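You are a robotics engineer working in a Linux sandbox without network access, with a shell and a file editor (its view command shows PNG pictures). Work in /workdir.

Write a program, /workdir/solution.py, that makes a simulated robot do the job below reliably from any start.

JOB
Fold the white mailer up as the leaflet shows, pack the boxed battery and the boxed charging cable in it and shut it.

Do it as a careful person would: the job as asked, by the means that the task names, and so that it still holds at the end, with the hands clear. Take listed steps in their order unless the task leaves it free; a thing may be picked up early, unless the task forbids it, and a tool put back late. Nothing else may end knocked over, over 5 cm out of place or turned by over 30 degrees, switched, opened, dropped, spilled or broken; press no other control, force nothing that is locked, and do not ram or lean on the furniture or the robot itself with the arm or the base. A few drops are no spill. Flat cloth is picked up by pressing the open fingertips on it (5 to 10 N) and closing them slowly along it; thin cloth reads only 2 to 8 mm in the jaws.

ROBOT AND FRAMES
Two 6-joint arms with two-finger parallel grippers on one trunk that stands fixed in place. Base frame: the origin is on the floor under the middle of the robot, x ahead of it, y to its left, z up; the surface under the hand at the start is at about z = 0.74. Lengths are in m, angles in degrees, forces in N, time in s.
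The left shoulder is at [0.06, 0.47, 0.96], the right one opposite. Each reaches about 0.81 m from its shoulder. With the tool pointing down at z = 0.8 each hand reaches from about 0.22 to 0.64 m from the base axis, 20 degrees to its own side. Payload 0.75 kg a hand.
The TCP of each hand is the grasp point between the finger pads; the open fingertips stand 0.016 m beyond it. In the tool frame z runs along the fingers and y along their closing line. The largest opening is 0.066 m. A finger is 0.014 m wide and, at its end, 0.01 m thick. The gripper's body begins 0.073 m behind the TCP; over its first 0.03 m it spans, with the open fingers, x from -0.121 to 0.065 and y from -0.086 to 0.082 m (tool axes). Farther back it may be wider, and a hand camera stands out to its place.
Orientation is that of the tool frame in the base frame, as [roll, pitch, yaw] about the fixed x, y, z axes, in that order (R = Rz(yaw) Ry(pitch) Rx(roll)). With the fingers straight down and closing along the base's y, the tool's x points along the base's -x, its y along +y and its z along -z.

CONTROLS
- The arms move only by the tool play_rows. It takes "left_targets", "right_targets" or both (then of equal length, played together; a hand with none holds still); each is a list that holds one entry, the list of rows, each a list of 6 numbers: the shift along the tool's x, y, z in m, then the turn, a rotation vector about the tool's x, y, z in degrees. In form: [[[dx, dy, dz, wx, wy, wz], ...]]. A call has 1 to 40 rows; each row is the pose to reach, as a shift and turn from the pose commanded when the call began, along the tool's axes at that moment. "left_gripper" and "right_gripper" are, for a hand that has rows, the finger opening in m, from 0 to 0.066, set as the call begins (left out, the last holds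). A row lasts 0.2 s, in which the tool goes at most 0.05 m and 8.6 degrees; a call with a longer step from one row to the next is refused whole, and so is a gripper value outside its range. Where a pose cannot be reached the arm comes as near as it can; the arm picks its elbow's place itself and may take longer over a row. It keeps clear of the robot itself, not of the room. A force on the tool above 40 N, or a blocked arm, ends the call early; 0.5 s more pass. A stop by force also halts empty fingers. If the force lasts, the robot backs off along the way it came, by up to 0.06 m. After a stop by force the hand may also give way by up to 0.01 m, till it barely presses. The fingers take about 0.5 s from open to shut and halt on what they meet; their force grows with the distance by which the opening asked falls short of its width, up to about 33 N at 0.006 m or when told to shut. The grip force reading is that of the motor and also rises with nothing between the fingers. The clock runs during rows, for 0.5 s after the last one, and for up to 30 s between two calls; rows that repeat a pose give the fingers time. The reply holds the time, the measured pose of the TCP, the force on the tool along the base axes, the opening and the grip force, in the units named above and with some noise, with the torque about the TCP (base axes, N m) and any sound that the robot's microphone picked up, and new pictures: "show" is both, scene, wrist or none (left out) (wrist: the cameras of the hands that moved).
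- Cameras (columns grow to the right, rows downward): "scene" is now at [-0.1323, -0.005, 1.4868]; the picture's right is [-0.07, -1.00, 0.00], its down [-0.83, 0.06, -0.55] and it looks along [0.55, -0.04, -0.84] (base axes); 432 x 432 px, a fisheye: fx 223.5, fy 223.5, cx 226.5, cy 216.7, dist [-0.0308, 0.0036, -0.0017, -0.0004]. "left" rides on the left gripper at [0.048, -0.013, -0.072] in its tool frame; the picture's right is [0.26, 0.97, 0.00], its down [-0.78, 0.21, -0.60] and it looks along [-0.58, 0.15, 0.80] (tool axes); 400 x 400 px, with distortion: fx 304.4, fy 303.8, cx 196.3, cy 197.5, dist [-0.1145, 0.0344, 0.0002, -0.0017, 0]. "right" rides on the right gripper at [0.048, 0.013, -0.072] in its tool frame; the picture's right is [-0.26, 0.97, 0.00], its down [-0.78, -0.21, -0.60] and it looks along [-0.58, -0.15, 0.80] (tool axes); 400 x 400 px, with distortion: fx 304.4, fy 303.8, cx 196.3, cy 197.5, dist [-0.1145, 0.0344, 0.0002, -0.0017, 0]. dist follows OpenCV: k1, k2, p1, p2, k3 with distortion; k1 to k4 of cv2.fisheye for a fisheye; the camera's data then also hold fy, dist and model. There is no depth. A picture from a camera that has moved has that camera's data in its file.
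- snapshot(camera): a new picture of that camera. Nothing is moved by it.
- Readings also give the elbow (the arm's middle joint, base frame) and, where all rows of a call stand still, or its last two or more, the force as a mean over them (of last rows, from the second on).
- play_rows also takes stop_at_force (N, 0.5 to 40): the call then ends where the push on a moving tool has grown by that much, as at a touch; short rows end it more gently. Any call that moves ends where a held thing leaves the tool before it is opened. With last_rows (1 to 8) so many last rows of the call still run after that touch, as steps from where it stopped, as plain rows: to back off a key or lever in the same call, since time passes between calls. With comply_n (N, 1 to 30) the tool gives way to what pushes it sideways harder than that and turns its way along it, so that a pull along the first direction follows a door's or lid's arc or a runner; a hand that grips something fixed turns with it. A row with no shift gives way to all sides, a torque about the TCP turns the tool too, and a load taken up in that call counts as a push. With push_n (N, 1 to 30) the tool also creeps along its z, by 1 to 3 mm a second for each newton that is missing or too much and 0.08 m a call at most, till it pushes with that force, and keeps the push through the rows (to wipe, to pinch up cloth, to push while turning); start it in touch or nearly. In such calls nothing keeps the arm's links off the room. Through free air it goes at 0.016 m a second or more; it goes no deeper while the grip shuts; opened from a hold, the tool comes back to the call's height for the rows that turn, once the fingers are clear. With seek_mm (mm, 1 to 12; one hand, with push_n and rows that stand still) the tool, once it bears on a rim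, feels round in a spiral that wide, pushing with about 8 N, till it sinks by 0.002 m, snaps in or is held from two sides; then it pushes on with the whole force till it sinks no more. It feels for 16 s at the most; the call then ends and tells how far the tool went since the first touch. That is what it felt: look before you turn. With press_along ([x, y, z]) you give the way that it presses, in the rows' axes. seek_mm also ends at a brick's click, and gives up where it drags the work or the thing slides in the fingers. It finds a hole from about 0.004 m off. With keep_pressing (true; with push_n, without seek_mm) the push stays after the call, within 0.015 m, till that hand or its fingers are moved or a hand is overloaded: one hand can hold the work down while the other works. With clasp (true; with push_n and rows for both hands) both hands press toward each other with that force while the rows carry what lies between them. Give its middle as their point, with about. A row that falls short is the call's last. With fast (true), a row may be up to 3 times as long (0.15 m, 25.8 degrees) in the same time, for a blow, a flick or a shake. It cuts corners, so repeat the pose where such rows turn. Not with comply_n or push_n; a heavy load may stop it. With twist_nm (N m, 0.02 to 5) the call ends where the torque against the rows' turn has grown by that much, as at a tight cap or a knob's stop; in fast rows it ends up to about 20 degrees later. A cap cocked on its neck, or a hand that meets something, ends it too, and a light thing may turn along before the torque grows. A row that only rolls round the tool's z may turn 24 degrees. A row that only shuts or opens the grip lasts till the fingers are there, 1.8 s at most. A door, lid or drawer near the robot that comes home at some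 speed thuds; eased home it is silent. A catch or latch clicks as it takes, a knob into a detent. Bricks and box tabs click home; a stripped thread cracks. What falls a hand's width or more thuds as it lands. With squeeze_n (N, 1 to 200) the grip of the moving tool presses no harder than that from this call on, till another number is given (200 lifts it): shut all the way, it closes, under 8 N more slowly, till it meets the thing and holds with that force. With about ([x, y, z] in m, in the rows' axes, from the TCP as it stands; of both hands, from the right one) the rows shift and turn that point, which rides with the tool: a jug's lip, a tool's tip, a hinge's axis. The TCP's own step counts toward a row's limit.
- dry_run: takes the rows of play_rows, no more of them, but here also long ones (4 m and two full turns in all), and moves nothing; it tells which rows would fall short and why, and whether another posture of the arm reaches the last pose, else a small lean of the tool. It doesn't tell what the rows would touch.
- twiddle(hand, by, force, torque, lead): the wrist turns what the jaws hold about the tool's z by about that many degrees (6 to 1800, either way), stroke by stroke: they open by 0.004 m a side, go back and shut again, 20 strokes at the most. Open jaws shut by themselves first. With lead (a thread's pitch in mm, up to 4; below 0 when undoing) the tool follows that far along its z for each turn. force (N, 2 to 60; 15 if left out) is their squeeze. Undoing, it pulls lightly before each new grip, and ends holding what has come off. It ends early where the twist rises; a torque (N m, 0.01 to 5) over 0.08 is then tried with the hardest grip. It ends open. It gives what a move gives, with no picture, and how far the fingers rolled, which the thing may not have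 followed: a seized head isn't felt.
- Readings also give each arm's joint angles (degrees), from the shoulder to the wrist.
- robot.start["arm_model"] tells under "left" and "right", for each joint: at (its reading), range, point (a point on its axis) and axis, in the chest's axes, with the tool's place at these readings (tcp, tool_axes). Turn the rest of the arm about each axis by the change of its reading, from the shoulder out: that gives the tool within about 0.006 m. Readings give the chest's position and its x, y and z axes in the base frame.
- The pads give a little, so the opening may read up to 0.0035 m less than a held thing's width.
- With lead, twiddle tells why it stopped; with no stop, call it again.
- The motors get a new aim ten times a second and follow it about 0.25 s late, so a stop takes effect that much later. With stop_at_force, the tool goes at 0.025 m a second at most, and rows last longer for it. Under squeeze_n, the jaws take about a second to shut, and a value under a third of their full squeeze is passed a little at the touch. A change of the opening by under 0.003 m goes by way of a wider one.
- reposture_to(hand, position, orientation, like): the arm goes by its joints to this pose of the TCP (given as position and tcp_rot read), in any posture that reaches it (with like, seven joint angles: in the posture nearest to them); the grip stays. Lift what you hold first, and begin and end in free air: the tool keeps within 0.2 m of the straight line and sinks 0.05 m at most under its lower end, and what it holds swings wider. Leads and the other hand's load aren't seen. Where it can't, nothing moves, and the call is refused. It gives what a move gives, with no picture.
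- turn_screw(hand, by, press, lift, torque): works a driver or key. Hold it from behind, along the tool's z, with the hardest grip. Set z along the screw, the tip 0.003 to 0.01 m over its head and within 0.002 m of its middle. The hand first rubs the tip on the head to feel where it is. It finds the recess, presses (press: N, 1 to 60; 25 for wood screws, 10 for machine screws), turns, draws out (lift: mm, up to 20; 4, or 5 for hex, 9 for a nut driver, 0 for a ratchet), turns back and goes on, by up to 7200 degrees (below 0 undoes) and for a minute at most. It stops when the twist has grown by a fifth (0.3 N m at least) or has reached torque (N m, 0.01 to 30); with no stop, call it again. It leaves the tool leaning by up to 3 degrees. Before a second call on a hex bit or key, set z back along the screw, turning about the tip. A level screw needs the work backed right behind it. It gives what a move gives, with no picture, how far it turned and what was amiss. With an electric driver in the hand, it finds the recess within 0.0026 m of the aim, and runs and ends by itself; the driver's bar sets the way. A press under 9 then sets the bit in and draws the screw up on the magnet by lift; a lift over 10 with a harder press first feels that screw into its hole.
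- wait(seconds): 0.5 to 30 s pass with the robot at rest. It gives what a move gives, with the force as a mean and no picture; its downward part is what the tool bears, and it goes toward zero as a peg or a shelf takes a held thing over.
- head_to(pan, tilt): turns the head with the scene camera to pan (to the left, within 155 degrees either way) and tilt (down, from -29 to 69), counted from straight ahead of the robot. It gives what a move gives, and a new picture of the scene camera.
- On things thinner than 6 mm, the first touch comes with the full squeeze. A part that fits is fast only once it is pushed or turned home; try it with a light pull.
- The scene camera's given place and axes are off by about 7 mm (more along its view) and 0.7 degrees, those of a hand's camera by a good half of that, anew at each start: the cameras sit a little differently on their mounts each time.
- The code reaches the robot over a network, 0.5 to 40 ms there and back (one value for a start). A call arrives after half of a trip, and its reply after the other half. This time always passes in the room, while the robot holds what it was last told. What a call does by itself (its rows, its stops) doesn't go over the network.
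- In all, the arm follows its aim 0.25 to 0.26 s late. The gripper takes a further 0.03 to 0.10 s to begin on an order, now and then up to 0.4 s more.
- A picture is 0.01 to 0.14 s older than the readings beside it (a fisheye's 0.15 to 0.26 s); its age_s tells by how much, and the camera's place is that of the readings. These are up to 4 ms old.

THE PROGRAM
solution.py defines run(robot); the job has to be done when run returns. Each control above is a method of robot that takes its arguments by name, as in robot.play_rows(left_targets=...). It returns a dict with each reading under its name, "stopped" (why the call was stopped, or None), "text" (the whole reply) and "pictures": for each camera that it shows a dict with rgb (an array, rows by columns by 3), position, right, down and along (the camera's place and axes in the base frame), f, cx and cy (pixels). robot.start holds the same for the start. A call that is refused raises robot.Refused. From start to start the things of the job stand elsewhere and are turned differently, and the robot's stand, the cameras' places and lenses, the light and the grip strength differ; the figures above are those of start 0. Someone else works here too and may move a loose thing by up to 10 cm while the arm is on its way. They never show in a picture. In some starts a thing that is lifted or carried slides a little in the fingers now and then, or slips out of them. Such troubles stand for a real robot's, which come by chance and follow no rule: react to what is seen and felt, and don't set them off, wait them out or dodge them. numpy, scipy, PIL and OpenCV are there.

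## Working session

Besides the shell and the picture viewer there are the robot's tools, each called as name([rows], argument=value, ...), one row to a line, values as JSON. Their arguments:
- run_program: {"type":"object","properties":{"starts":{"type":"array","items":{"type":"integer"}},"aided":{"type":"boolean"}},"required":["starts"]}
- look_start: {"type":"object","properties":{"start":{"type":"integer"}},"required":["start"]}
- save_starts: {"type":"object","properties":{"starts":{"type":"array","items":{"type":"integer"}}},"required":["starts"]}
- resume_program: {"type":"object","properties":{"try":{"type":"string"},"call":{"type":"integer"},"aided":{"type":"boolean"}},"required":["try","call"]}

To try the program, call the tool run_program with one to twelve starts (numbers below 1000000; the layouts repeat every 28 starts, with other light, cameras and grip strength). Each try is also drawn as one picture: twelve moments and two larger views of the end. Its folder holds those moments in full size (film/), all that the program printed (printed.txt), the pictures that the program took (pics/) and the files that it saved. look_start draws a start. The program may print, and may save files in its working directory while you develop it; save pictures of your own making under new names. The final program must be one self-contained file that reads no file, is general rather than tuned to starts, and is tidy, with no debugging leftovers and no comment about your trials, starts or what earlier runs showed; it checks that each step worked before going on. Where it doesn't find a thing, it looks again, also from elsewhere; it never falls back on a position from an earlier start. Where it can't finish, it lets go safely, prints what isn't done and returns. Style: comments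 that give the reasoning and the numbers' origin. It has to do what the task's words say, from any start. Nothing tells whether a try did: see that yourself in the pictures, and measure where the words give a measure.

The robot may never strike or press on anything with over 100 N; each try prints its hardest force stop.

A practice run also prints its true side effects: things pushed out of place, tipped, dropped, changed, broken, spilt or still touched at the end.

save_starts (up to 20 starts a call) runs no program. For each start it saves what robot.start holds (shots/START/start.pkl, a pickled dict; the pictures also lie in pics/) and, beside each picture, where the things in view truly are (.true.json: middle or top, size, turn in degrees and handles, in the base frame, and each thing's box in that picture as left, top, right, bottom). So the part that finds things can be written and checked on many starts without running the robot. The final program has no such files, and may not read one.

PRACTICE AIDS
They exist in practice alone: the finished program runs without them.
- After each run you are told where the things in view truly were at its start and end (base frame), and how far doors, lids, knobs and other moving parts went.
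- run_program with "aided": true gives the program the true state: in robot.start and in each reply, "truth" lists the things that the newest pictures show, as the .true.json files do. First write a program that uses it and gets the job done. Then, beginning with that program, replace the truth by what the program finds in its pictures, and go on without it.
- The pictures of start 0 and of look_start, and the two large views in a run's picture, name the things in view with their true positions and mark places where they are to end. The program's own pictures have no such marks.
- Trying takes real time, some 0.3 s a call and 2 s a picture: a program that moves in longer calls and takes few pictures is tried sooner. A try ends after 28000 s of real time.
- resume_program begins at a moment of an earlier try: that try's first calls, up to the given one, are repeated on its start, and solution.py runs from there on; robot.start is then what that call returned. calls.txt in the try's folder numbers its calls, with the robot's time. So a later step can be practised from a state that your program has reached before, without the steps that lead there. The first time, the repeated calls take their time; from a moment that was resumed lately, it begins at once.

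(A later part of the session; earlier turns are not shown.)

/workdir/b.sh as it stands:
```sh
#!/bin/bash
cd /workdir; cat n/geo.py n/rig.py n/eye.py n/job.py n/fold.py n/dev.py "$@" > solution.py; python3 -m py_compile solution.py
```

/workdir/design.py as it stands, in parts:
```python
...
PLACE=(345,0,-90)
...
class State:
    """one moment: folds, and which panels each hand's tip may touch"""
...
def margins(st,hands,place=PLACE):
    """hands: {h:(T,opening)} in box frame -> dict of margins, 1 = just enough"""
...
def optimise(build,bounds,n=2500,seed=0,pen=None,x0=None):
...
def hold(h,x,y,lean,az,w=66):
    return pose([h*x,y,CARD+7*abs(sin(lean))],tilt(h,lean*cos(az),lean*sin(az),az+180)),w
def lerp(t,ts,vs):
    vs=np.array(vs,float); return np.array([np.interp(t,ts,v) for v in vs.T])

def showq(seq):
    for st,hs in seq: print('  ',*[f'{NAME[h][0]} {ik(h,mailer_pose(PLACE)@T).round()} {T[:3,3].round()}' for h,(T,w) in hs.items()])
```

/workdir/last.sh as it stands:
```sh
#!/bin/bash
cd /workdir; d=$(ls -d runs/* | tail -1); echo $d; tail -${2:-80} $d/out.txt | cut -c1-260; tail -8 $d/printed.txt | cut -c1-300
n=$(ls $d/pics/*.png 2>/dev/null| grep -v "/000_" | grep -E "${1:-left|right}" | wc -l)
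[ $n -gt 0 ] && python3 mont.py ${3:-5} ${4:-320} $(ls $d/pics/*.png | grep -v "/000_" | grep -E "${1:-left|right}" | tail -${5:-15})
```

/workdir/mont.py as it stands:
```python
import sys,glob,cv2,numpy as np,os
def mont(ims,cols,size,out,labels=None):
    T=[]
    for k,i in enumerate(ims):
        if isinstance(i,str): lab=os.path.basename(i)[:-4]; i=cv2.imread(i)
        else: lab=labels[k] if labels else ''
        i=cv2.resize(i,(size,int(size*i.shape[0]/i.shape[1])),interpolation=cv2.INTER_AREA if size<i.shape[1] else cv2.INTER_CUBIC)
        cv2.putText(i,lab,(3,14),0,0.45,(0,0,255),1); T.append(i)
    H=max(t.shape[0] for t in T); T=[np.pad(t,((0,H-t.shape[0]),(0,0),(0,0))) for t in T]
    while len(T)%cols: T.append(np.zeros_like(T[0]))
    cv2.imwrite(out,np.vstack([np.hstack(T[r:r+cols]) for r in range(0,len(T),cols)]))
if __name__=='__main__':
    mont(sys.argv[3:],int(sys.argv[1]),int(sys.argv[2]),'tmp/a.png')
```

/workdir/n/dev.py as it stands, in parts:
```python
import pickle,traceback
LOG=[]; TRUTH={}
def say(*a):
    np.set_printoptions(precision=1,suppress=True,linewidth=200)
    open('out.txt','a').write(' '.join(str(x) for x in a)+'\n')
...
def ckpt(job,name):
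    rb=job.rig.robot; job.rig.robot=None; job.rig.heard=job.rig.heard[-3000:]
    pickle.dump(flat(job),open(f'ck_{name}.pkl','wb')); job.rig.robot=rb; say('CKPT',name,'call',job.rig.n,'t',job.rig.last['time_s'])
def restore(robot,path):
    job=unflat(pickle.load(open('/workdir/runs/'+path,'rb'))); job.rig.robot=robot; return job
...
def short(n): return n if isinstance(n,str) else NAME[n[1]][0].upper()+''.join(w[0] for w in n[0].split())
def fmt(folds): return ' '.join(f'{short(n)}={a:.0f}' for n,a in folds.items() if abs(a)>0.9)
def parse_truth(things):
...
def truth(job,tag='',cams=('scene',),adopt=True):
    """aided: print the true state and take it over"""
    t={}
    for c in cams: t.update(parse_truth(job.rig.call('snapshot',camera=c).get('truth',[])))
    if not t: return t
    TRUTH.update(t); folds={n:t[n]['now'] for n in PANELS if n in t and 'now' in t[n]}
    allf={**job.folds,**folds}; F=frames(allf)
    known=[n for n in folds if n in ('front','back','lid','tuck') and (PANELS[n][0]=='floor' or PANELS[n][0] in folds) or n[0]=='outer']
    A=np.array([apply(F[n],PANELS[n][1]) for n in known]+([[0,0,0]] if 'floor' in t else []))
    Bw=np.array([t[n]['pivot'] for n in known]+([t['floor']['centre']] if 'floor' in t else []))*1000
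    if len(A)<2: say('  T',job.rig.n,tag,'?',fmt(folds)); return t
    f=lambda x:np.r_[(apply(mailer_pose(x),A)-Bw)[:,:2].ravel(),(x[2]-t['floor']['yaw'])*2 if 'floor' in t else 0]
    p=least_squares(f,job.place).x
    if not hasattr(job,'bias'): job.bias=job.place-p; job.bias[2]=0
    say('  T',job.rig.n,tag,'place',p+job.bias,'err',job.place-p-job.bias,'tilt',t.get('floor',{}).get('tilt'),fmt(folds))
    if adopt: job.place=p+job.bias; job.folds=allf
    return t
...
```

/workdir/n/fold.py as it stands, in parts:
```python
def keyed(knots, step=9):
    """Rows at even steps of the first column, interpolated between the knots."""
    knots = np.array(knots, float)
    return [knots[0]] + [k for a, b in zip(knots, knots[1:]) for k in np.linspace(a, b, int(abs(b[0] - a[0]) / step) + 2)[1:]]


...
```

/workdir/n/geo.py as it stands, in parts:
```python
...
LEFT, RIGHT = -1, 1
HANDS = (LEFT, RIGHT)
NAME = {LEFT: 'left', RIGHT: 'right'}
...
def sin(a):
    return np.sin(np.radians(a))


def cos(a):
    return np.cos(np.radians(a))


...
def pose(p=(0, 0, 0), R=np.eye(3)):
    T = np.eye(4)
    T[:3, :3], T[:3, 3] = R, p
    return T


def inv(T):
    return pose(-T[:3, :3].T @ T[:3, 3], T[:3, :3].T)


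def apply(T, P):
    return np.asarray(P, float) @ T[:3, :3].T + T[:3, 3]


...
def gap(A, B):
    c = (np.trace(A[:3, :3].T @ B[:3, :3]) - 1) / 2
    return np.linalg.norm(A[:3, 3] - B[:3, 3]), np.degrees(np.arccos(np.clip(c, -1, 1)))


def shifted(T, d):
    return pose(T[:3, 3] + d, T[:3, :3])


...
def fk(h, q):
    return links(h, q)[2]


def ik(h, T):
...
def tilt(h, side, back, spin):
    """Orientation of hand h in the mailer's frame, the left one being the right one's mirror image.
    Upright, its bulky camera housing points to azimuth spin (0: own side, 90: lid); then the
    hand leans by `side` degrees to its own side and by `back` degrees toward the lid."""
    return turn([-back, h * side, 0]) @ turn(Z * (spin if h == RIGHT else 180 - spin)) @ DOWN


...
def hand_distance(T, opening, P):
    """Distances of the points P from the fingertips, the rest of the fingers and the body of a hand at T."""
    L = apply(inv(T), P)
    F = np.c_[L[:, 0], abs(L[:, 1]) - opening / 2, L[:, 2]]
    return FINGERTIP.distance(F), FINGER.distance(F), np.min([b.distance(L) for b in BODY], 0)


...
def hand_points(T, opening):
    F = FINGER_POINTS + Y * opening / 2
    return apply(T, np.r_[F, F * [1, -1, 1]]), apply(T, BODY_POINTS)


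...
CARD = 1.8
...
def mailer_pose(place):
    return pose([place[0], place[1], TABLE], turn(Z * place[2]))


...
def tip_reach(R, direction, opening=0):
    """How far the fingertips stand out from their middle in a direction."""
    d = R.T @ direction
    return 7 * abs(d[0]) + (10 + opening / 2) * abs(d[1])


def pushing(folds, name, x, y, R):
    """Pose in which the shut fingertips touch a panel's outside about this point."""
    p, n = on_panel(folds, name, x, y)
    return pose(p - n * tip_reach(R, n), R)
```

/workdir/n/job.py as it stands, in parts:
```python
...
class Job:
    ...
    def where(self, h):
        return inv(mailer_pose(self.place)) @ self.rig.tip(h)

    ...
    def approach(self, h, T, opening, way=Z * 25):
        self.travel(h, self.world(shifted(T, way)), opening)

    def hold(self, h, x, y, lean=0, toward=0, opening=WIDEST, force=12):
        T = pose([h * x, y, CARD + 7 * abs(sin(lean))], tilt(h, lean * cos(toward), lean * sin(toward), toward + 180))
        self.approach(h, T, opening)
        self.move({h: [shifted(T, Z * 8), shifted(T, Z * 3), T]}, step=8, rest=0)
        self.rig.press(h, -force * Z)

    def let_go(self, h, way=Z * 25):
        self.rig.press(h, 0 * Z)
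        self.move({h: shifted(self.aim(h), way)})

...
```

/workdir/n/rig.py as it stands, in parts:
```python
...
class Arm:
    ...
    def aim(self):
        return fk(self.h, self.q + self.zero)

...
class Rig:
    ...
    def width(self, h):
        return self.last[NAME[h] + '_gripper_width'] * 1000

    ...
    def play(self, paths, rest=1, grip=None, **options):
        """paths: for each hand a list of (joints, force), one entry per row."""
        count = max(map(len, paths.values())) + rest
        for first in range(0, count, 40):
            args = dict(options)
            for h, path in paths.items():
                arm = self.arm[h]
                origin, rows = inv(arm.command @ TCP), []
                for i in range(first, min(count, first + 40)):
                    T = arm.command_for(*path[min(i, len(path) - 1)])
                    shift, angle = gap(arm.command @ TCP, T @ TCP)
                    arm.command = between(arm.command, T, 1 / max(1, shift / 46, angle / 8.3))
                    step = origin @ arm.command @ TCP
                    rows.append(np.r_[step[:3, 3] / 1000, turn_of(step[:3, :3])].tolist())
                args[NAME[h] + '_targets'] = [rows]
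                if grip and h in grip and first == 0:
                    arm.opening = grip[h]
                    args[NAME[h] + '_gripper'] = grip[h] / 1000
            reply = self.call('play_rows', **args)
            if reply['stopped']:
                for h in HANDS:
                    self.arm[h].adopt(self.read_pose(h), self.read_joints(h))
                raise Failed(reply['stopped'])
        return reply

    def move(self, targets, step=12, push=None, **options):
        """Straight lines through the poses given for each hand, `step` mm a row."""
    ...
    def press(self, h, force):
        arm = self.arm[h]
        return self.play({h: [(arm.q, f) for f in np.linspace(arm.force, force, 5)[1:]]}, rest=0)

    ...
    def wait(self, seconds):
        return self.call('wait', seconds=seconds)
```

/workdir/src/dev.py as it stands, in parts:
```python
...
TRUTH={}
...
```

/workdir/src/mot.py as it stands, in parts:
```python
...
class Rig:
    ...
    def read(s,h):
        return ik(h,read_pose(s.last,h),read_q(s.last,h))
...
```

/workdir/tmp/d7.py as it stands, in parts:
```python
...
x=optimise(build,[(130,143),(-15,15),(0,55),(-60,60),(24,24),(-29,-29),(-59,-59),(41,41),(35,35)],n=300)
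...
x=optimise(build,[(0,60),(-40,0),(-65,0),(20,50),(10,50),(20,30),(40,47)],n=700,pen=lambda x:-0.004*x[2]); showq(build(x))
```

```bash
cd /workdir; ./last.sh left 40 5 300 15
```

```text
runs/042_start5
  T 143 over e[-3.68499684  2.73085344  4.93541499] w54.6 F[-11.6  23.3  13.4] place [337.7   1.7 -87. ] err [-0.3  0.4  0. ] tilt 0 front=78 back=78 Lfe=90 Lo=90 Lt=12 Li=69 Rfe=-8
  T 147 free place [337.7  -3.4 -85.9] err [ 0.   5.1 -1.1] tilt 0 front=78 back=78 Lfe=90 Lo=90 Lt=10 Li=75 Rfe=-8 Rbe=-10
  T 150 a e[-0.2  0.5  0.9] w55.9 F[-8.7 15.   1.9] place [337.  -10.  -85.1] err [ 0.7  6.6 -0.8] tilt 0 front=78 back=78 Lfe=90 Lo=90 Lt=10 Li=84 Rfe=-8 Rbe=-10
  T 153 w46 e[0.1 0.9 1.3] w48.0 F[-6.9 13.4  2.1] place [336.4 -10.  -85. ] err [ 0.6  0.  -0.1] tilt 0 front=78 back=78 Lfe=89 Lo=89 Lt=11 Li=93 Rfe=-8 Rbe=-10
  T 156 w36 e[0.7 0.4 1.5] w36.2 F[-3.3  5.9  4.2] place [336.4 -13.8 -84.9] err [-0.   3.8 -0.1] tilt 0 front=78 back=78 Lfe=88 Lo=86 Lt=9 Li=106 Rfe=-8 Rbe=-10
  T 159 w26 e[1.1 0.2 2. ] w28.7 F[-7.9 14.8  2.4] place [336.  -14.7 -84.4] err [ 0.4  0.9 -0.5] tilt 0 front=78 back=78 Lfe=92 Lo=88 Lt=1 Li=119 Rfe=-8 Rbe=-10
  T 162 w18 e[ 0.7 -0.   1.9] w17.9 F[-7.1 12.5  1.8] place [335.7 -15.3 -84.1] err [ 0.3  0.6 -0.4] tilt 0 front=78 back=78 Lfe=89 Lo=90 Lt=8 Li=127 Rfe=-8 Rbe=-10
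  T 165 w12 e[1.3 0.5 1.9] w13.7 F[ 12.5 -14.8  -4.1] place [335.1 -14.6 -83.9] err [ 0.7 -0.7 -0.2] tilt 0 front=78 back=78 Lfe=90 Lo=90 Lt=12 Li=131 Rfe=-8 Rbe=-10
CKPT w12 call 165 t 320.4
  T 168 shut e[0.8 0.1 2.1] w13.2 F[ 5.4 -8.3 -6.4] place [334.  -11.2 -84.1] err [ 1.1 -3.3  0.1] tilt 0 front=79 back=79 Lfe=90 Lo=90 Lt=14 Li=130 Rfe=-8 Rbe=-10
  T 171 z42 e[2.8 0.7 5.8] w12.9 F[ 4.6 -8.6 -3.8] place [332.8 -10.  -84.3] err [ 1.2 -1.2  0.3] tilt 0 front=79 back=79 Lfe=90 Lo=90 Lt=14 Li=130 Rfe=-8 Rbe=-10
  T 174 z38 e[4.1 1.6 8.8] w12.1 F[ 0.3 -2.5 12.6] place [332.7  -9.8 -84.4] err [ 0.1 -0.2  0.1] tilt 0 front=79 back=79 Lfe=90 Lo=90 Lt=19 Li=130 Rfe=-8 Rbe=-10
  T 177 z34 e[ 3.5  1.6 11.3] w10.6 F[-1.7  1.  18.2] place [332.8 -10.  -84.3] err [-0.1  0.2 -0.1] tilt 0 front=79 back=79 Lfe=90 Lo=90 Lt=29 Li=128 Rfe=-8 Rbe=-10
  T 180 z30 e[ 3.8  2.6 14. ] w9.1 F[-1.8  0.6 20.7] place [333.9 -11.1 -84.1] err [-1.1  1.1 -0.3] tilt 0 front=79 back=79 Lfe=90 Lo=90 Lt=36 Li=127 Rfe=-8 Rbe=-10
  T 183 z26 e[ 5.1  3.3 17.2] w8.4 F[-11.   17.3  21.1] place [336.  -13.5 -83.9] err [-2.1  2.5 -0.2] tilt 0 front=80 back=80 Lfe=90 Lo=90 Lt=41 Li=127 Rfe=-8 Rbe=-10
  T 186 open e[0.3 0.9 1.8] w50.1 F[ 0.4 -0.7 -8.8] place [334.3  -6.4 -84.9] err [ 1.7 -7.1  1.1] tilt 0 front=80 back=80 Lfe=89 Lo=86 Lt=23 Li=101 Rfe=-8 Rbe=-10
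```

View /workdir/tmp/a.png

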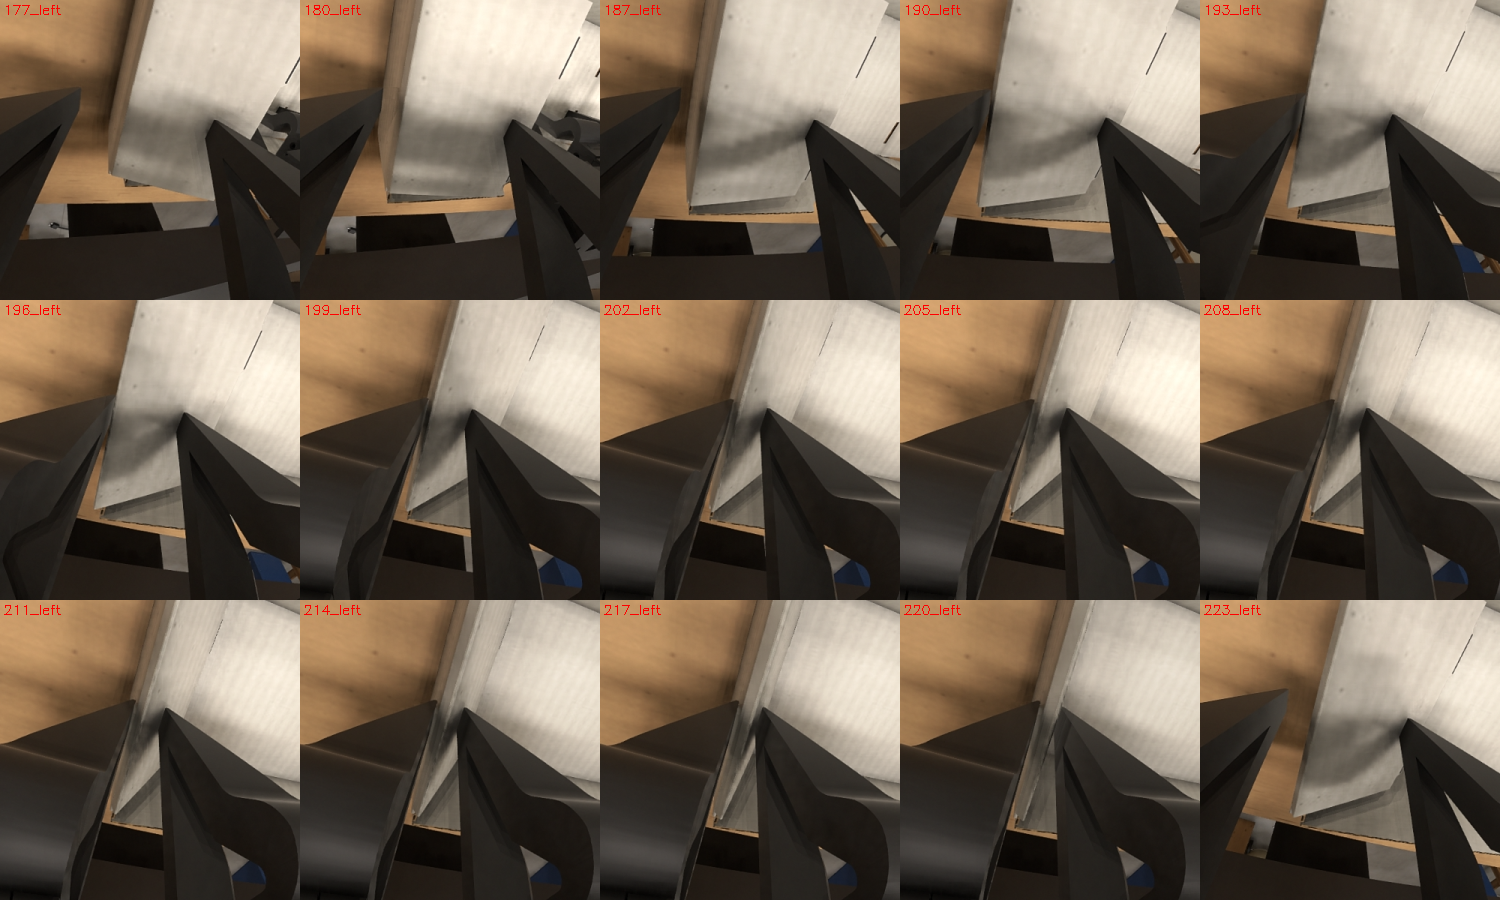

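```bash
cd /workdir; cut -c1-230 runs/041_start5/out.txt | head -20; cat lg.py
```

```text
  T 144 back e[-0.2726741  -0.06363555  1.0922072 ] place [337.4   2.  -87. ] err [-0.   0.1  0. ] tilt 0 front=78 back=78 Lfe=74 Lbe=75 Lo=44 Lt=2 Li=34 Rfe=-8
  T 147 out e[-1.6  0.7  2.9] place [337.4   1.7 -86.9] err [ 0.   0.3 -0.1] tilt 0 front=78 back=78 Lo=28 Lt=11 Li=110 Rfe=-8
  T 150 90 e[-0.6  1.6  2.5] place [337.5   1.6 -86.9] err [-0.1  0.1  0. ] tilt 0 front=72 back=72 Lfe=144 Lbe=143 Lt=10 Li=126 Rfe=-8
CKPT up2 call 150 t 313.8
  T 153 d10 e[-0.4 -0.1  0.9] place [337.3   1.5 -86.9] err [0.2 0.1 0. ] tilt 0 front=70 back=69 Lfe=82 Lbe=82 Lt=5 Li=89 Rfe=-8
  T 156 d20 e[0.5 0.3 2.7] place [337.3   1.6 -86.9] err [ 0.  -0.1  0. ] tilt 0 front=70 back=69 Lfe=84 Lo=77 Lt=4 Li=86 Rfe=-8
  T 159 O51 e[ 7.3  0.1 13.5] place [337.3   1.6 -86.9] err [ 0. -0.  0.] tilt 0 front=70 back=69 Lfe=89 Lo=90 Lt=6 Li=90 Rfe=-8
  T 162 O44 e[11.4  0.2 19.8] place [337.3   1.6 -86.9] err [-0.1 -0.  -0. ] tilt 0 front=70 back=69 Lo=94 Lt=9 Li=98 Rfe=-8
CKPT o44 call 162 t 320.0
  T 167 free place [337.8   1.8 -87.1] err [-0.5 -0.2  0.2] tilt 0 front=70 back=69 Lo=95 Lt=9 Li=98 Rfe=-8 Rbe=-10
  T 170 O34 e[16.9 -0.1 28.7] place [337.8   1.8 -87.1] err [-0. -0. -0.] tilt 0 front=70 back=70 Lo=98 Lt=13 Li=98 Rfe=-8 Rbe=-10
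  T 173 d e[25.3  0.2 38.5] place [338.1   1.9 -87.1] err [-0.3 -0.1 -0. ] tilt 0 front=72 back=72 Lo=106 Lt=15 Li=85 Rfe=-8 Rbe=-10
  T 176 shut place [338.    2.2 -87. ] err [ 0.1 -0.4 -0. ] tilt 0 front=71 back=71 Lo=111 Lt=15 Li=80 Rfe=-8 Rbe=-10
0.1
  T 179 e e[19.6  3.4 27.7] place [340.2  30.8 -86.8] err [ -2.2 -28.6  -0.3] tilt 0 front=63 back=61 Lo=133 Lt=55 Li=36 Rfe=-8 Rbe=-7
  T 182 open place [335.6  79.2 -85.9] err [  4.6 -48.4  -0.8] tilt 0 front=45 back=41 Lo=160 Lt=20 Li=16 Rfe=-4 Rbe=-3
CKPT side call 182 t 338.4
import pickle,sys,glob
exec(open('/workdir/n/geo.py').read())
np.set_printoptions(precision=1,suppress=True,linewidth=200)
d=sys.argv[3] if len(sys.argv)>3 else sorted(glob.glob('/workdir/runs/*'))[-1]
L=pickle.load(open(d+'/log.pkl','rb'))
for e in L:
    r=e['r']
    if 'left_position' not in r or not int(sys.argv[1])<=e['n']<=int(sys.argv[2]): continue
    for h in HANDS:
        a=e['arm'][h]; R=Rotation.from_euler('xyz',r[NAME[h]+'_tcp_rot'],degrees=True).as_matrix()
        T=pose(np.array(r[NAME[h]+'_position'])*1000,R)@pose([0,0,16]); q=ik(h,T)
        print(e['n'],e['name'][:5],NAME[h][0],'dq',q-a['q'],'lag',a['lag'],'dp',T[:3,3]-fk(h,a['q'])[:3,3],'F',r[NAME[h]+'_wrist_force'],'w',r[NAME[h]+'_gripper_width'])
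```

```bash
cd /workdir; python3 lg.py 141 157 | grep -E "play_" | cut -c1-200; python3 mont.py 3 520 runs/042_start5/pics/177_left.png runs/042_start5/pics/180_left.png runs/042_start5/pics/187_left.png
```

```text
141 play_ l dq [-0.4 -0.9  0.4 -0.5  0.3 -0.4] lag [ 1.  1. -1. -1. -1.  1.] dp [2.5 3.9 4.9] F [-11.6, 23.3, 13.4] w 0.0546
141 play_ r dq [-0.1  0.1  0.5  0.2 -0.2  0.4] lag [1.  1.  1.  1.  0.4 1. ] dp [-1.4 -2.9 -3.2] F [2.6, 0.6, 24.8] w 0.0491
144 play_ l dq [-0.5 -0.6  0.3 -0.3  0.   0.2] lag [ 1.  1. -1. -1. -1.  1.] dp [3.5 3.7 2.9] F [-8.8, 18.6, 8.7] w 0.055
144 play_ r dq [-0.4  0.   0.4 -0.4  0.3 -0.1] lag [ 1. -1. -1. -1. -1.  1.] dp [ 1.8 -6.1 -2.2] F [-6.3, -17.3, -7.8] w 0.0496
145 play_ l dq [-0.  -0.2  0.2 -0.4 -0.2  0.5] lag [ 1.  1. -1. -1. -1.  1.] dp [1.  0.7 0.5] F [-7.2, 11.4, 4.4] w 0.0559
145 play_ r dq [-0.  -0.2 -0.  -0.1 -0.1 -0.2] lag [-1. -1.  1. -1.  1. -1.] dp [1.  0.5 1.4] F [8.5, 13.9, -6.7] w 0.0496
146 play_ l dq [ 0.  -0.  -0.1 -0.3 -0.3  0.4] lag [ 1.  1. -1. -1. -1.  1.] dp [ 1.3 -1.1  1. ] F [-4.3, 6.4, 3.7] w 0.0559
146 play_ r dq [ 0.1 -0.1 -0.1 -0.2  0.2  0.2] lag [-1. -1.  1. -1.  1.  1.] dp [-0.3 -0.6  0.8] F [11.4, 3.9, 2.1] w 0.0496
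148 play_ l dq [-0.  -0.2  0.1 -0.1 -0.1 -0.1] lag [ 1.  1. -1. -1.  1.  1.] dp [0.4 0.3 0.9] F [-8.7, 15.0, 1.9] w 0.0559
148 play_ r dq [ 0.  -0.1 -0.  -0.2  0.2  0.2] lag [-1. -1.  1. -1.  1.  1.] dp [-0.6 -0.7  0.6] F [9.8, 3.3, 2.0] w 0.0496
151 play_ l dq [-0.  -0.1 -0.1 -0.2  0.1  0.4] lag [ 1.  1. -1. -1.  1.  1.] dp [ 0.9 -0.   1.3] F [-6.9, 13.4, 2.1] w 0.048
151 play_ r dq [ 0.  -0.1  0.  -0.3  0.2  0.2] lag [-1. -1.  1. -1.  1.  1.] dp [-0.7 -1.1  0.4] F [9.2, 2.9, 0.9] w 0.0496
154 play_ l dq [ 0.1 -0.  -0.3 -0.3  0.3  0.4] lag [ 1.  1. -1. -1.  1.  1.] dp [ 0.5 -0.7  1.5] F [-3.3, 5.9, 4.2] w 0.0362
154 play_ r dq [ 0.  -0.1  0.  -0.2  0.3  0.1] lag [-1. -1.  1. -1.  1.  1.] dp [-1.  -1.2  0.4] F [10.0, 3.7, 0.3] w 0.0496
157 play_ l dq [ 0.1 -0.2 -0.1 -0.2  0.1  0.5] lag [ 1.  1. -1. -1.  1.  1.] dp [ 0.3 -1.   2. ] F [-7.9, 14.8, 2.4] w 0.0287
157 play_ r dq [-0.  -0.1  0.  -0.2  0.3  0.1] lag [-1. -1.  1. -1.  1.  1.] dp [-1.1 -1.3  0.4] F [8.1, 3.6, -0.1] w 0.0496
```

View /workdir/tmp/a.png

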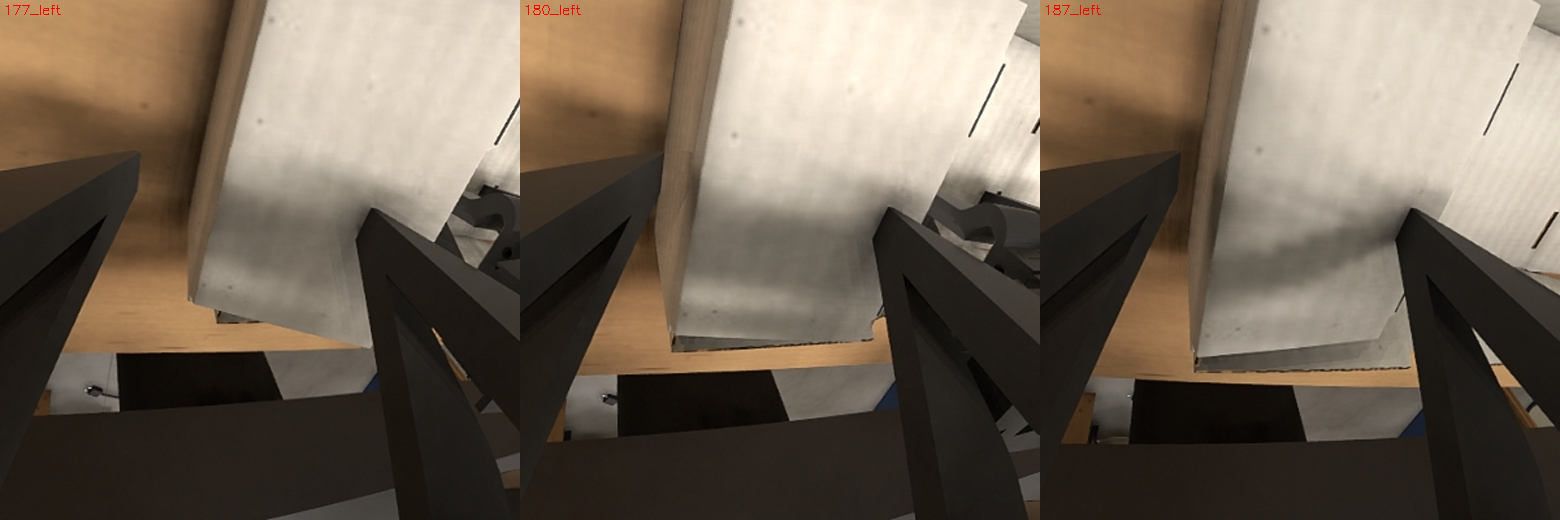

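```bash
cd /workdir
cat tmp/d7.py; echo ----; cat tmp/d8.py; export OMP_NUM_THREADS=1; python3 - <<'E'
exec(open('design.py').read())
def straddle(h,x,z,lean,opening,y=-10):
    R=tilt(h,lean,-3,-90)
    return pose([h*(x-opening/2*cos(lean)),y,z+opening/2*sin(lean)],R)
for O in ((93,50,17),(96.7,55,17),(100,36,14),(104,58,17),(92,32,10)):
    A=straddle(LEFT,*O,56); B,w=hold(RIGHT,48,-24,0,90,50)
    for a,wa,b,wb in ((A,56,B,50),(B,50,A,56)):
        P=np.concatenate(hand_points(b,wb)); d=hand_distance(a,wa,P); k=np.argmin([x.min() for x in d]); i=d[k].argmin()
        print(O,k,d[k][i].round(1),'own',apply(inv(a),P[i]),'other',apply(inv(b),P[i]))
E
```

```text
exec(open('design.py').read())
n=('back ear',LEFT); ang=(0,35,70,105,125,140,155)
def build(x):
    seq=[]
    for i,a in enumerate(ang):
        e=np.interp(a,(0,70,105,155),[62,*x[4:7]]); f={'front':85,'back':a,n:e}; p=np.interp(a,(0,70,155),[23,x[7],x[8]])
        seq.append((State(f),{RIGHT:hold(RIGHT,*x[:4],56)}))
    return seq
x=optimise(build,[(130,143),(-15,15),(0,55),(-60,60),(24,24),(-29,-29),(-59,-59),(41,41),(35,35)],n=300)
showq(build(x)[:1])
def build(x):
    seq=[]
    for i,a in enumerate(ang):
        e=np.interp(a,(0,70,105,155),[62,*x[0:3]]); f={'front':85,'back':a,n:e}; p=np.interp(a,(0,70,155),[23,x[3],x[4]])
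        seq.append((State(f,{LEFT:[n]}),{LEFT:(pinching(f,n,-88.4-x[5],53.6+x[6],p,-1),24 if i==0 else 2)}))
    return seq
x=optimise(build,[(0,60),(-40,0),(-65,0),(20,50),(10,50),(20,30),(40,47)],n=700,pen=lambda x:-0.004*x[2]); showq(build(x))
----
exec(open('design.py').read())
import sys
wall=sys.argv[1]; k=-1 if wall=='front' else 1
n=(wall+' ear',LEFT); ang=(-22,20,55,90,128)
S=[State({'front':86,'back':84,('front ear',LEFT):70,n:max(a,0)},{LEFT:[n]}) for a in ang]
A=pose([45,-24,CARD],tilt(RIGHT,0,0,-90)),56
for lo in map(int,sys.argv[2:]):
  def build(x):
    seq=[]
    for a,st in zip(ang,S):
        p=lerp(a,(0,55,128),x[:9].reshape(3,3))
        seq.append((st,{LEFT:(pushing({**st.folds,n:a},n,-88.4-x[9],k*(53.6+x[10]),tilt(LEFT,*p)),0),RIGHT:A}))
    return seq
  print(wall,lo); x=optimise(build,[(10,58),(-45,40),(lo,lo+120)]*3+[(32,39),(18,33)],n=1000,pen=lambda x:0.002*abs(np.diff(x[:9].reshape(3,3),axis=0)).sum()+0.01*(x[10]-20))
  showq(build(x)[::4])
(93, 50, 17) 1 -4.0 own [-11.   47.3 -51.7] other [   0.  -84. -119.]
(93, 50, 17) 2 -3.6 own [  -8.5  -80.4 -109.5] other [-20.  48. -42.]
(96.7, 55, 17) 1 0.2 own [-11.3  49.4 -45.8] other [   0.  -84. -119.]
(96.7, 55, 17) 2 0.1 own [  -8.5  -84.1 -114.5] other [-20.  48. -42.]
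(100, 36, 14) 1 -3.4 own [-10.2  54.7 -67.4] other [   0.  -84. -119.]
(100, 36, 14) 2 -3.2 own [ -17.6  -80.8 -115.3] other [-28.  57. -64.]
(104, 58, 17) 1 7.6 own [-26.5  55.6 -41.6] other [ -15.  -84. -119.]
(104, 58, 17) 2 7.4 own [  -8.5  -91.4 -117.5] other [-20.  48. -42.]
(92, 32, 10) 1 -13.2 own [  4.8  41.2 -69.7] other [  15.  -84. -111.]
(92, 32, 10) 2 -12.4 own [ -17.6  -67.3 -106.4] other [-28.  57. -64.]
```

```bash
cd /workdir; export OMP_NUM_THREADS=1; cat > tmp/d10.py <<'E'
exec(open('design.py').read())
import sys
def straddle(h,x,z,lean,opening,y=-8):
    R=tilt(h,lean,-3,-90)
    return pose([h*(x-opening/2*cos(lean)),y,z+opening/2*sin(lean)],R),opening
def lead(h,x,z,lean,opening,y=-8):
    R=tilt(h,lean,-3,-90); d=opening/2+10
    return pose([h*(x+d*cos(lean)),y,z-d*sin(lean)],R),opening
base={'front':88,'back':88}
for k in ('front ear','back ear','outer','top','inner'): base[k,RIGHT]=90
flat={'front':86,'back':86}
works={'wide':[lead(LEFT,58,82,17,0),straddle(LEFT,84,70,20,66),straddle(LEFT,80,62,10,66),straddle(LEFT,91,50,15,44)],
       'shut':[lead(LEFT,58,82,17,0),lead(LEFT,82,70,15,0),lead(LEFT,78,58,0,0),straddle(LEFT,91,50,15,44)]}
side=sys.argv[1]; S=State(base if side=='2' else flat)
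def sc(x,W,show=False):
    A=pose([x[0],x[1],CARD+3],tilt(RIGHT,*x[2:5])),0
    m=margins(S,{RIGHT:A}); PA=np.concatenate(hand_points(*A))
    for i,(T,w) in enumerate(W): m[f'h{i}']=min(min(d.min() for d in hand_distance(T,w,PA)),min(d.min() for d in hand_distance(*A,np.concatenate(hand_points(T,w)))))/25
    if show: print('   ',' '.join(f'{k}={v:.1f}' for k,v in sorted(m.items(),key=lambda a:a[1])[:8]),ik(RIGHT,mailer_pose(PLACE)@A[0]))
    return -np.log(np.exp(-3*np.clip(list(m.values()),-20,9)).sum())/3
for name,W in works.items():
  for lo in (-130,-50):
    r=differential_evolution(lambda x:-sc(x,W),[(0,55),(-35,35),(0,60),(-45,30),(lo,lo+100)],popsize=6,maxiter=22,seed=1,polish=False)
    print(side,name,round(-r.fun,2),r.x.round()); sc(r.x,W,True)
E
(python3 tmp/d10.py 1 > tmp/o1 & python3 tmp/d10.py 2 > tmp/o2; wait); cat tmp/o1 tmp/o2
```

```text
1 wide 0.48 [ 55. -25.  36.   3. -85.]
    rbody:('back ear', 1)=0.9 rtable=0.9 rfing:front=1.1 h2=1.1 rq=1.5 h1=1.6 h3=1.7 h0=2.2 [ 46.8  36.2 109.2  72.7  27.3 156.8]
1 wide 0.08 [ 54.  19.  15. -23. -48.]
    rbody:('wing', 1)=0.4 h2=0.6 rq=0.8 rfing:front=0.8 h1=1.0 rtable=1.2 h3=1.2 h0=1.9 [  58.7   37.   102.2  -37.1   19.6 -130.6]
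1 shut 0.49 [ 52. -20.  37.   1. -88.]
    rbody:('back ear', 1)=0.7 rtable=0.9 rq=1.4 rfing:('front ear', 1)=1.6 h2=1.7 h3=1.8 h0=2.3 h1=2.5 [ 46.7  36.5 109.6  77.9  26.1 154.3]
1 shut 0.25 [ 43.  -5.   5. -16.   5.]
    rbody:lid=0.6 rfing:front=0.7 h2=0.9 h3=0.9 rq=1.2 h0=1.4 h1=1.8 rtable=2.3 [ 61.5  40.2  91.3 -18.5  37.8 160.1]
2 wide -0.28 [ 24.   6.  16. -18. -58.]
    h2=-0.0 rfing:front=0.3 h1=0.3 h3=0.5 rbody:lid=0.7 h0=1.0 rq=1.1 rtable=1.5 [  59.8   39.2   95.9  -18.9   22.8 -136. ]
2 wide -0.33 [ 35.   2.  17. -16.   0.]
    rbody:('wing', 1)=-0.0 h2=0.1 h1=0.3 rfing:('top', 1)=0.4 rq=0.9 h3=1.0 h0=1.6 rtable=1.9 [ 58.7  37.6  99.1 -14.7  20.8 161.3]
2 shut 0.18 [ 50. -21.   5.  -3. -92.]
    h3=0.5 h2=0.6 rfing:front=0.7 h0=1.2 rbody:lid=1.3 h1=1.7 rplat=2.5 rq=2.7 [  57.9   40.8   88.1   -0.3   45.6 -120.3]
2 shut 0.04 [ 32.  -7.   8. -14.   3.]
    rbody:lid=0.3 rfing:front=0.6 h3=0.7 h2=0.7 h0=1.3 rq=1.4 h1=1.6 rtable=2.3 [ 60.9  40.5  90.3 -13.4  36.2 157.8]
```

```bash
cd /workdir; export OMP_NUM_THREADS=1; cat > tmp/d8.py <<'E'
exec(open('design.py').read())
import sys
wall=sys.argv[1]; k=-1 if wall=='front' else 1
n=(wall+' ear',LEFT); ang=(-22,20,55,90,120,147)
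S=[State({'front':87,'back':86,('front ear',LEFT):86,n:max(a,0)},{LEFT:[n]}) for a in ang]
A=pose([52,-24,CARD+3],tilt(RIGHT,32,0,-88)),0
for lo in map(int,sys.argv[2:]):
  def build(x):
    seq=[]
    for a,st in zip(ang,S):
        p=lerp(a,(0,70,147),x[:9].reshape(3,3))
        seq.append((st,{LEFT:(pushing({**st.folds,n:a},n,-88.4-x[9],k*(53.6+x[10]),tilt(LEFT,*p)),0),RIGHT:A}))
    return seq
  print(wall,lo); x=optimise(build,[(0,58),(-45,45),(lo,lo+120)]*3+[(32,40),(22,35)],n=900,pen=lambda x:0.001*abs(np.diff(x[:9].reshape(3,3),axis=0)).sum()+0.005*(x[10]-20))
  showq(build(x)[::5])
E
(timeout 500 python3 tmp/d8.py front 10 -130 > tmp/o1 & timeout 500 python3 tmp/d8.py back 100 -130 -40 > tmp/o2; wait); cat tmp/o1 tmp/o2
```

```text
front 10
best -0.66 [39, -1, 65, 39, -1, 66, 44, -1, 66, 35, 27]
   rq@0=0.1 rfing:('front ear', 1)@0=0.7 lfing:front@5=0.7 rbody:('front ear', 1)@0=0.9 ltable@5=1.1 rtable@0=1.2 lbody:('wing', -1)@5=1.2 lfing*@1=1.2 lq@0=1.4
   l [ 47.  24. 132. 105.  26. -28.] [-117.  -77.   27.] r [ 49.  35. 108.  63.  23. 171.] [ 52. -24.   5.]
   l [ 46.  32. 118.  99.  29. -22.] [-63. -30.  29.] r [ 49.  35. 108.  63.  23. 171.] [ 52. -24.   5.]
front -130
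best -0.66 [17, 0, -94, 18, -5, -93, 19, -1, -92, 40, 26]
   rq@0=0.1 rfing:('front ear', 1)@0=0.7 lfing*@5=0.8 rbody:('front ear', 1)@0=0.9 lbody:lid@4=1.0 lbody:('wing', -1)@3=1.2 rtable@0=1.2 lq@2=1.2 hands@5=1.5
   l [  54.   23.  120.   24.   25. -143.] [-122.  -79.   26.] r [ 49.  35. 108.  63.  23. 171.] [ 52. -24.   5.]
   l [  53.   32.  102.   21.   32. -142.] [-61. -23.  29.] r [ 49.  35. 108.  63.  23. 171.] [ 52. -24.   5.]
back 100
best -0.72 [52, -14, 155, 52, -13, 154, 52, -19, 153, 35, 35]
   rq@0=0.1 lbody:('wing', -1)@5=0.6 rfing:('front ear', 1)@0=0.7 lfing:('front ear', -1)@5=0.8 ltable@0=0.9 rbody:('front ear', 1)@0=0.9 lfing*@0=1.1 rtable@0=1.2 ltip:('front ear', -1)@4=1.8
   l [  30.   36.  115.  111.   38. -137.] [-117.   80.   34.] r [ 49.  35. 108.  63.  23. 171.] [ 52. -24.   5.]
   l [  43.   35.  120.  139.   34. -153.] [-64.  29.  38.] r [ 49.  35. 108.  63.  23. 171.] [ 52. -24.   5.]
back -130
best -0.8 [50, -10, -76, 40, -15, -86, 47, -25, -89, 37, 32]
   rq@0=0.1 lbody:('wing', -1)@5=0.1 ltable@5=0.6 rfing:('front ear', 1)@0=0.7 lfing:('front ear', -1)@5=0.7 lq@5=0.9 rbody:('front ear', 1)@0=0.9 lfing*@0=1.2 rtable@0=1.2
   l [ 29.  36. 113. 101.  37. 104.] [-120.   77.   31.] r [ 49.  35. 108.  63.  23. 171.] [ 52. -24.   5.]
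   l [ 48.  34. 121. 156.  29.  74.] [-61.  30.  35.] r [ 49.  35. 108.  63.  23. 171.] [ 52. -24.   5.]
back -40
best -0.82 [50, -22, 34, 19, -36, 13, 16, -38, 3, 40, 35]
   rq@0=0.1 lq@2=0.4 ltable@0=0.5 lfing:('front ear', -1)@4=0.5 rfing:('front ear', 1)@0=0.7 ltip:('front ear', -1)@3=0.7 rbody:('front ear', 1)@0=0.9 lfing*@0=1.0 lbody:('wing', -1)@5=1.2
   l [ 32.  35. 120. 129.  36. -34.] [-122.   81.   34.] r [ 49.  35. 108.  63.  23. 171.] [ 52. -24.   5.]
   l [  63.   33.  109.  -82.   25. -137.] [-60.  26.  38.] r [ 49.  35. 108.  63.  23. 171.] [ 52. -24.   5.]
```

```bash
cd /workdir; python3 - <<'E'
import re
s=open('n/rig.py').read()
s=s.replace("""        count = max(map(len, paths.values())) + rest
""","""        count = max(map(len, paths.values())) + rest
        check_hands(self, paths, grip)
""")
open('n/rig.py','w').write(s)
s=open('n/job.py').read()
a=s.index('    def hold('); b=s.index('    def let_go')
s=s[:a]+'''    def hold(self, h, x, y, lean, opening=0, force=12):
        R = tilt(h, *lean)
        T = pose([h * x, y, CARD + tip_reach(R, Z, opening)], R)
        self.approach(h, T, opening)
        self.move({h: [shifted(T, Z * 8), shifted(T, Z * 3), T]}, step=8, rest=0)
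        self.rig.press(h, -force * Z)

'''+s[b:]
open('n/job.py','w').write(s)
open('n/dev.py','a').write('''def check_hands(rig,paths,grip):
    worst=999
    for i in range(0,max(map(len,paths.values()))):
        T={h:fk(h,(paths[h][min(i,len(paths[h])-1)][0] if h in paths else rig.arm[h].q)+rig.arm[h].zero) for h in HANDS}
        if gap(T[LEFT],T[RIGHT])[0]>400: continue
        w={h:(grip or {}).get(h,rig.arm[h].opening) for h in HANDS}
        worst=min(worst,*(np.min(hand_distance(T[h],w[h],np.concatenate(hand_points(T[-h],w[-h])))) for h in HANDS))
    if worst<20: say('HANDS',rig.n+1,round(worst))
def go(J,h,poses,tag,cams=None,**k):
    J.move({h:poses},**k); e=J.where(h)[:3,3]-J.aim(h)[:3,3]
    truth(J,f'{tag} e{e.round(1)} w{J.rig.width(h):.0f} F{np.round(J.rig.last[NAME[h]+"_wrist_force"])}',cams or ('scene',NAME[h]))
''')
s=open('n/dev.py').read()
s=s.replace("""say('  T',job.rig.n,tag,'place',p+job.bias,'err',job.place-p-job.bias,'tilt',t.get('floor',{}).get('tilt'),fmt(folds))""","""say('T',job.rig.n,tag,'moved',p+job.bias-job.place,*(['tilt',t['floor']['tilt']] if t.get('floor',{}).get('tilt') else []),fmt({n:a for n,a in folds.items() if abs(a-SEEN.get(n,999))>0.7}))
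    SEEN.update({n:a for n,a in folds.items() if abs(a-SEEN.get(n,999))>0.7})""").replace("LOG=[]; TRUTH={}","LOG=[]; TRUTH={}; SEEN={}").replace(" if abs(a)>0.9)"," if abs(a)>0.9 or n in SEEN)")
open('n/dev.py','w').write(s)
E
cat > n/e4.py <<'E'
def ear(J,h,wall):
    n=(wall+' ear',h); k=-1 if wall=='front' else 1
    u,r,t0,t1=(36,27,(39,-1,65),(44,-1,66)) if k<0 else (35,33,(52,-14,155),(52,-19,153))
    def P(a0,a1):
        return [pushing({**J.folds,wall:np.interp(a,(0,90),(J.folds[wall],92)),n:a},n,h*(88.4+u),k*(53.6+r),tilt(h,*np.add(t0,np.subtract(t1,t0)*max(a,0)/147))) for a, in keyed([[a0],[a1]],10)]
    J.approach(h,P(-26,0)[0],0,np.array([h*15,0,20]))
    go(J,h,P(-26,150),f'{n}',step=7)
    J.rig.wait(5)
    go(J,h,P(150,66),'rest',step=10)
    J.move({h:shifted(J.aim(h),np.array([h*25,0,25]))})
def main(robot):
    J=restore(robot,'032_start5/ck_back.pkl'); g=J.rig; h=LEFT; J.folds['back']=83.5
    J.let_go(RIGHT)
    J.hold(RIGHT,52,-22,(37,0,-80)); truth(J,'held',('scene',))
    ear(J,h,'front'); ear(J,h,'back')
    ckpt(J,'ears')
E
./b.sh n/e4.py
```

```text
(no output)
```

resume_program(try="runs/032_start5", call=100, aided=true)

```text
start 5: the program ran to its end; ended at 223 s after 2 calls; force stops 0; side effects: none; picture: runs/043_start5/film.png
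truly, at the start (base frame, m): white mailer middle [0.304, -0.008, 0.741], turned -81.0 degrees; boxed battery middle [0.323, -0.343, 0.748], turned 127.0 degrees; white mailer inside top [0.308, -0.008, 0.742], turned -81.0 degrees; boxed charging cable middle [0.296, 0.302, 0.749], turned 161.0 degrees; white mailer right outer wall middle [0.321, -0.127, 0.741], turned to -0.0 degrees (shut 90.0, open 0.0); white mailer right wall top middle [0.326, -0.158, 0.741], turned to 0.0 degrees (shut 90.0, open 0.0); white mailer right inner wall middle [0.331, -0.188, 0.741], turned to 0.0 degrees (shut 90.0, open 0.0); white mailer right back ear middle [0.4, -0.107, 0.741], turned to 0.0 degrees (shut 90.0, open 0.0); white mailer right front ear middle [0.24, -0.131, 0.741], turned to -0.0 degrees (shut 90.0, open 0.0); white mailer back wall middle [0.385, 0.004, 0.741], turned to -0.0 degrees (shut 90.0, open 0.0); white mailer front wall middle [0.222, -0.02, 0.741], turned to 0.0 degrees (shut 90.0, open 0.0); white mailer right lid wing middle [0.483, -0.087, 0.741], turned to 0.0 degrees (shut 90.0, open 0.0); white mailer left back ear middle [0.367, 0.114, 0.741], turned to 0.0 degrees (shut 90.0, open 0.0); white mailer left outer wall middle [0.286, 0.111, 0.741], turned to -0.0 degrees (shut 90.0, open 0.0); white mailer left wall top middle [0.281, 0.141, 0.741], turned to 0.0 degrees (shut 90.0, open 0.0); white mailer left inner wall middle [0.277, 0.172, 0.741], turned to 0.0 degrees (shut 90.0, open 0.0)
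truly, at the end (base frame, m): white mailer middle [0.34, 0.006, 0.741], turned -87.0 degrees; boxed battery middle [0.323, -0.343, 0.748], turned 127.0 degrees; white mailer inside top [0.344, 0.006, 0.742], turned -87.0 degrees; boxed charging cable middle [0.296, 0.302, 0.749], turned 161.0 degrees; white mailer right wall top middle [0.349, -0.145, 0.741], turned to 0.7 degrees (shut 90.0, open 0.0); white mailer right inner wall middle [0.35, -0.176, 0.741], turned to -0.7 degrees (shut 90.0, open 0.0); white mailer right outer wall middle [0.347, -0.114, 0.741], turned to -0.0 degrees (shut 90.0, open 0.0); white mailer left lid wing middle [0.401, 0.114, 0.852], turned to 0.1 degrees (shut 90.0, open 0.0); white mailer right front ear middle [0.288, -0.109, 0.768], turned to -8.5 degrees (shut 90.0, open 0.0); white mailer left back ear middle [0.393, 0.121, 0.768], turned to -4.8 degrees (shut 90.0, open 0.0); white mailer right back ear middle [0.407, -0.102, 0.768], turned to -9.9 degrees (shut 90.0, open 0.0); white mailer left wall top middle [0.332, 0.157, 0.741], turned to 0.6 degrees (shut 90.0, open 0.0); white mailer left inner wall middle [0.33, 0.188, 0.741], turned to -0.1 degrees (shut 90.0, open 0.0); white mailer left outer wall middle [0.333, 0.126, 0.741], turned to 0.1 degrees (shut 90.0, open 0.0); white mailer right lid wing middle [0.413, -0.094, 0.852], turned to 0.2 degrees (shut 90.0, open 0.0); white mailer left front ear middle [0.275, 0.114, 0.768], turned to -8.5 degrees (shut 90.0, open 0.0)
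truly, parts that move: white mailer right outer wall turns from 90 (shut) to 0 (open) degrees: -0 at the start, -0.2 to -0 on the way, -0 at the end; white mailer right wall top turns from 90 (shut) to 0 (open) degrees: 0 at the start, 0 to 1 on the way, 0.7 at the end; white mailer right inner wall turns from 90 (shut) to 0 (open) degrees: 0 at the start, -0.8 to 0 on the way, -0.7 at the end; white mailer right back ear turns from 90 (shut) to 0 (open) degrees: 0 at the start, -9.9 to 0 on the way, -9.9 at the end; white mailer right front ear turns from 90 (shut) to 0 (open) degrees: -0 at the start, -8.5 to -0 on the way, -8.5 at the end; white mailer back wall turns from 90 (shut) to 0 (open) degrees: -0 at the start, -0 to -0 on the way, -0 at the end; white mailer front wall turns from 90 (shut) to 0 (open) degrees: 0 at the start, 0 to 0 on the way, 0 at the end; white mailer right lid wing turns from 90 (shut) to 0 (open) degrees: 0 at the start, 0 to 0.2 on the way, 0.2 at the end
```

```bash
cd /workdir; ./last.sh left 40 5 300 5
```

```text
runs/043_start5
Traceback (most recent call last):
  File "solution.py", line 759, in run
    try: main(robot)
         ~~~~^^^^^^^
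  File "solution.py", line 786, in main
    J.hold(RIGHT,52,-22,(37,0,-80)); truth(J,'held',('scene',))
    ~~~~~~^^^^^^^^^^^^^^^^^^^^^^^^^
  File "solution.py", line 645, in hold
    self.approach(h, T, opening)
    ~~~~~~~~~~~~~^^^^^^^^^^^^^^^
  File "solution.py", line 640, in approach
    self.travel(h, self.world(shifted(T, way)), opening)
    ~~~~~~~~~~~^^^^^^^^^^^^^^^^^^^^^^^^^^^^^^^^^^^^^^^^^
  File "solution.py", line 637, in travel
    raise Failed(f'no free way for the {NAME[h]} hand {ends}')
<run_path>.Failed: no free way for the right hand [np.float64(18.627175315884188), np.float64(13.760655697449522)]
```

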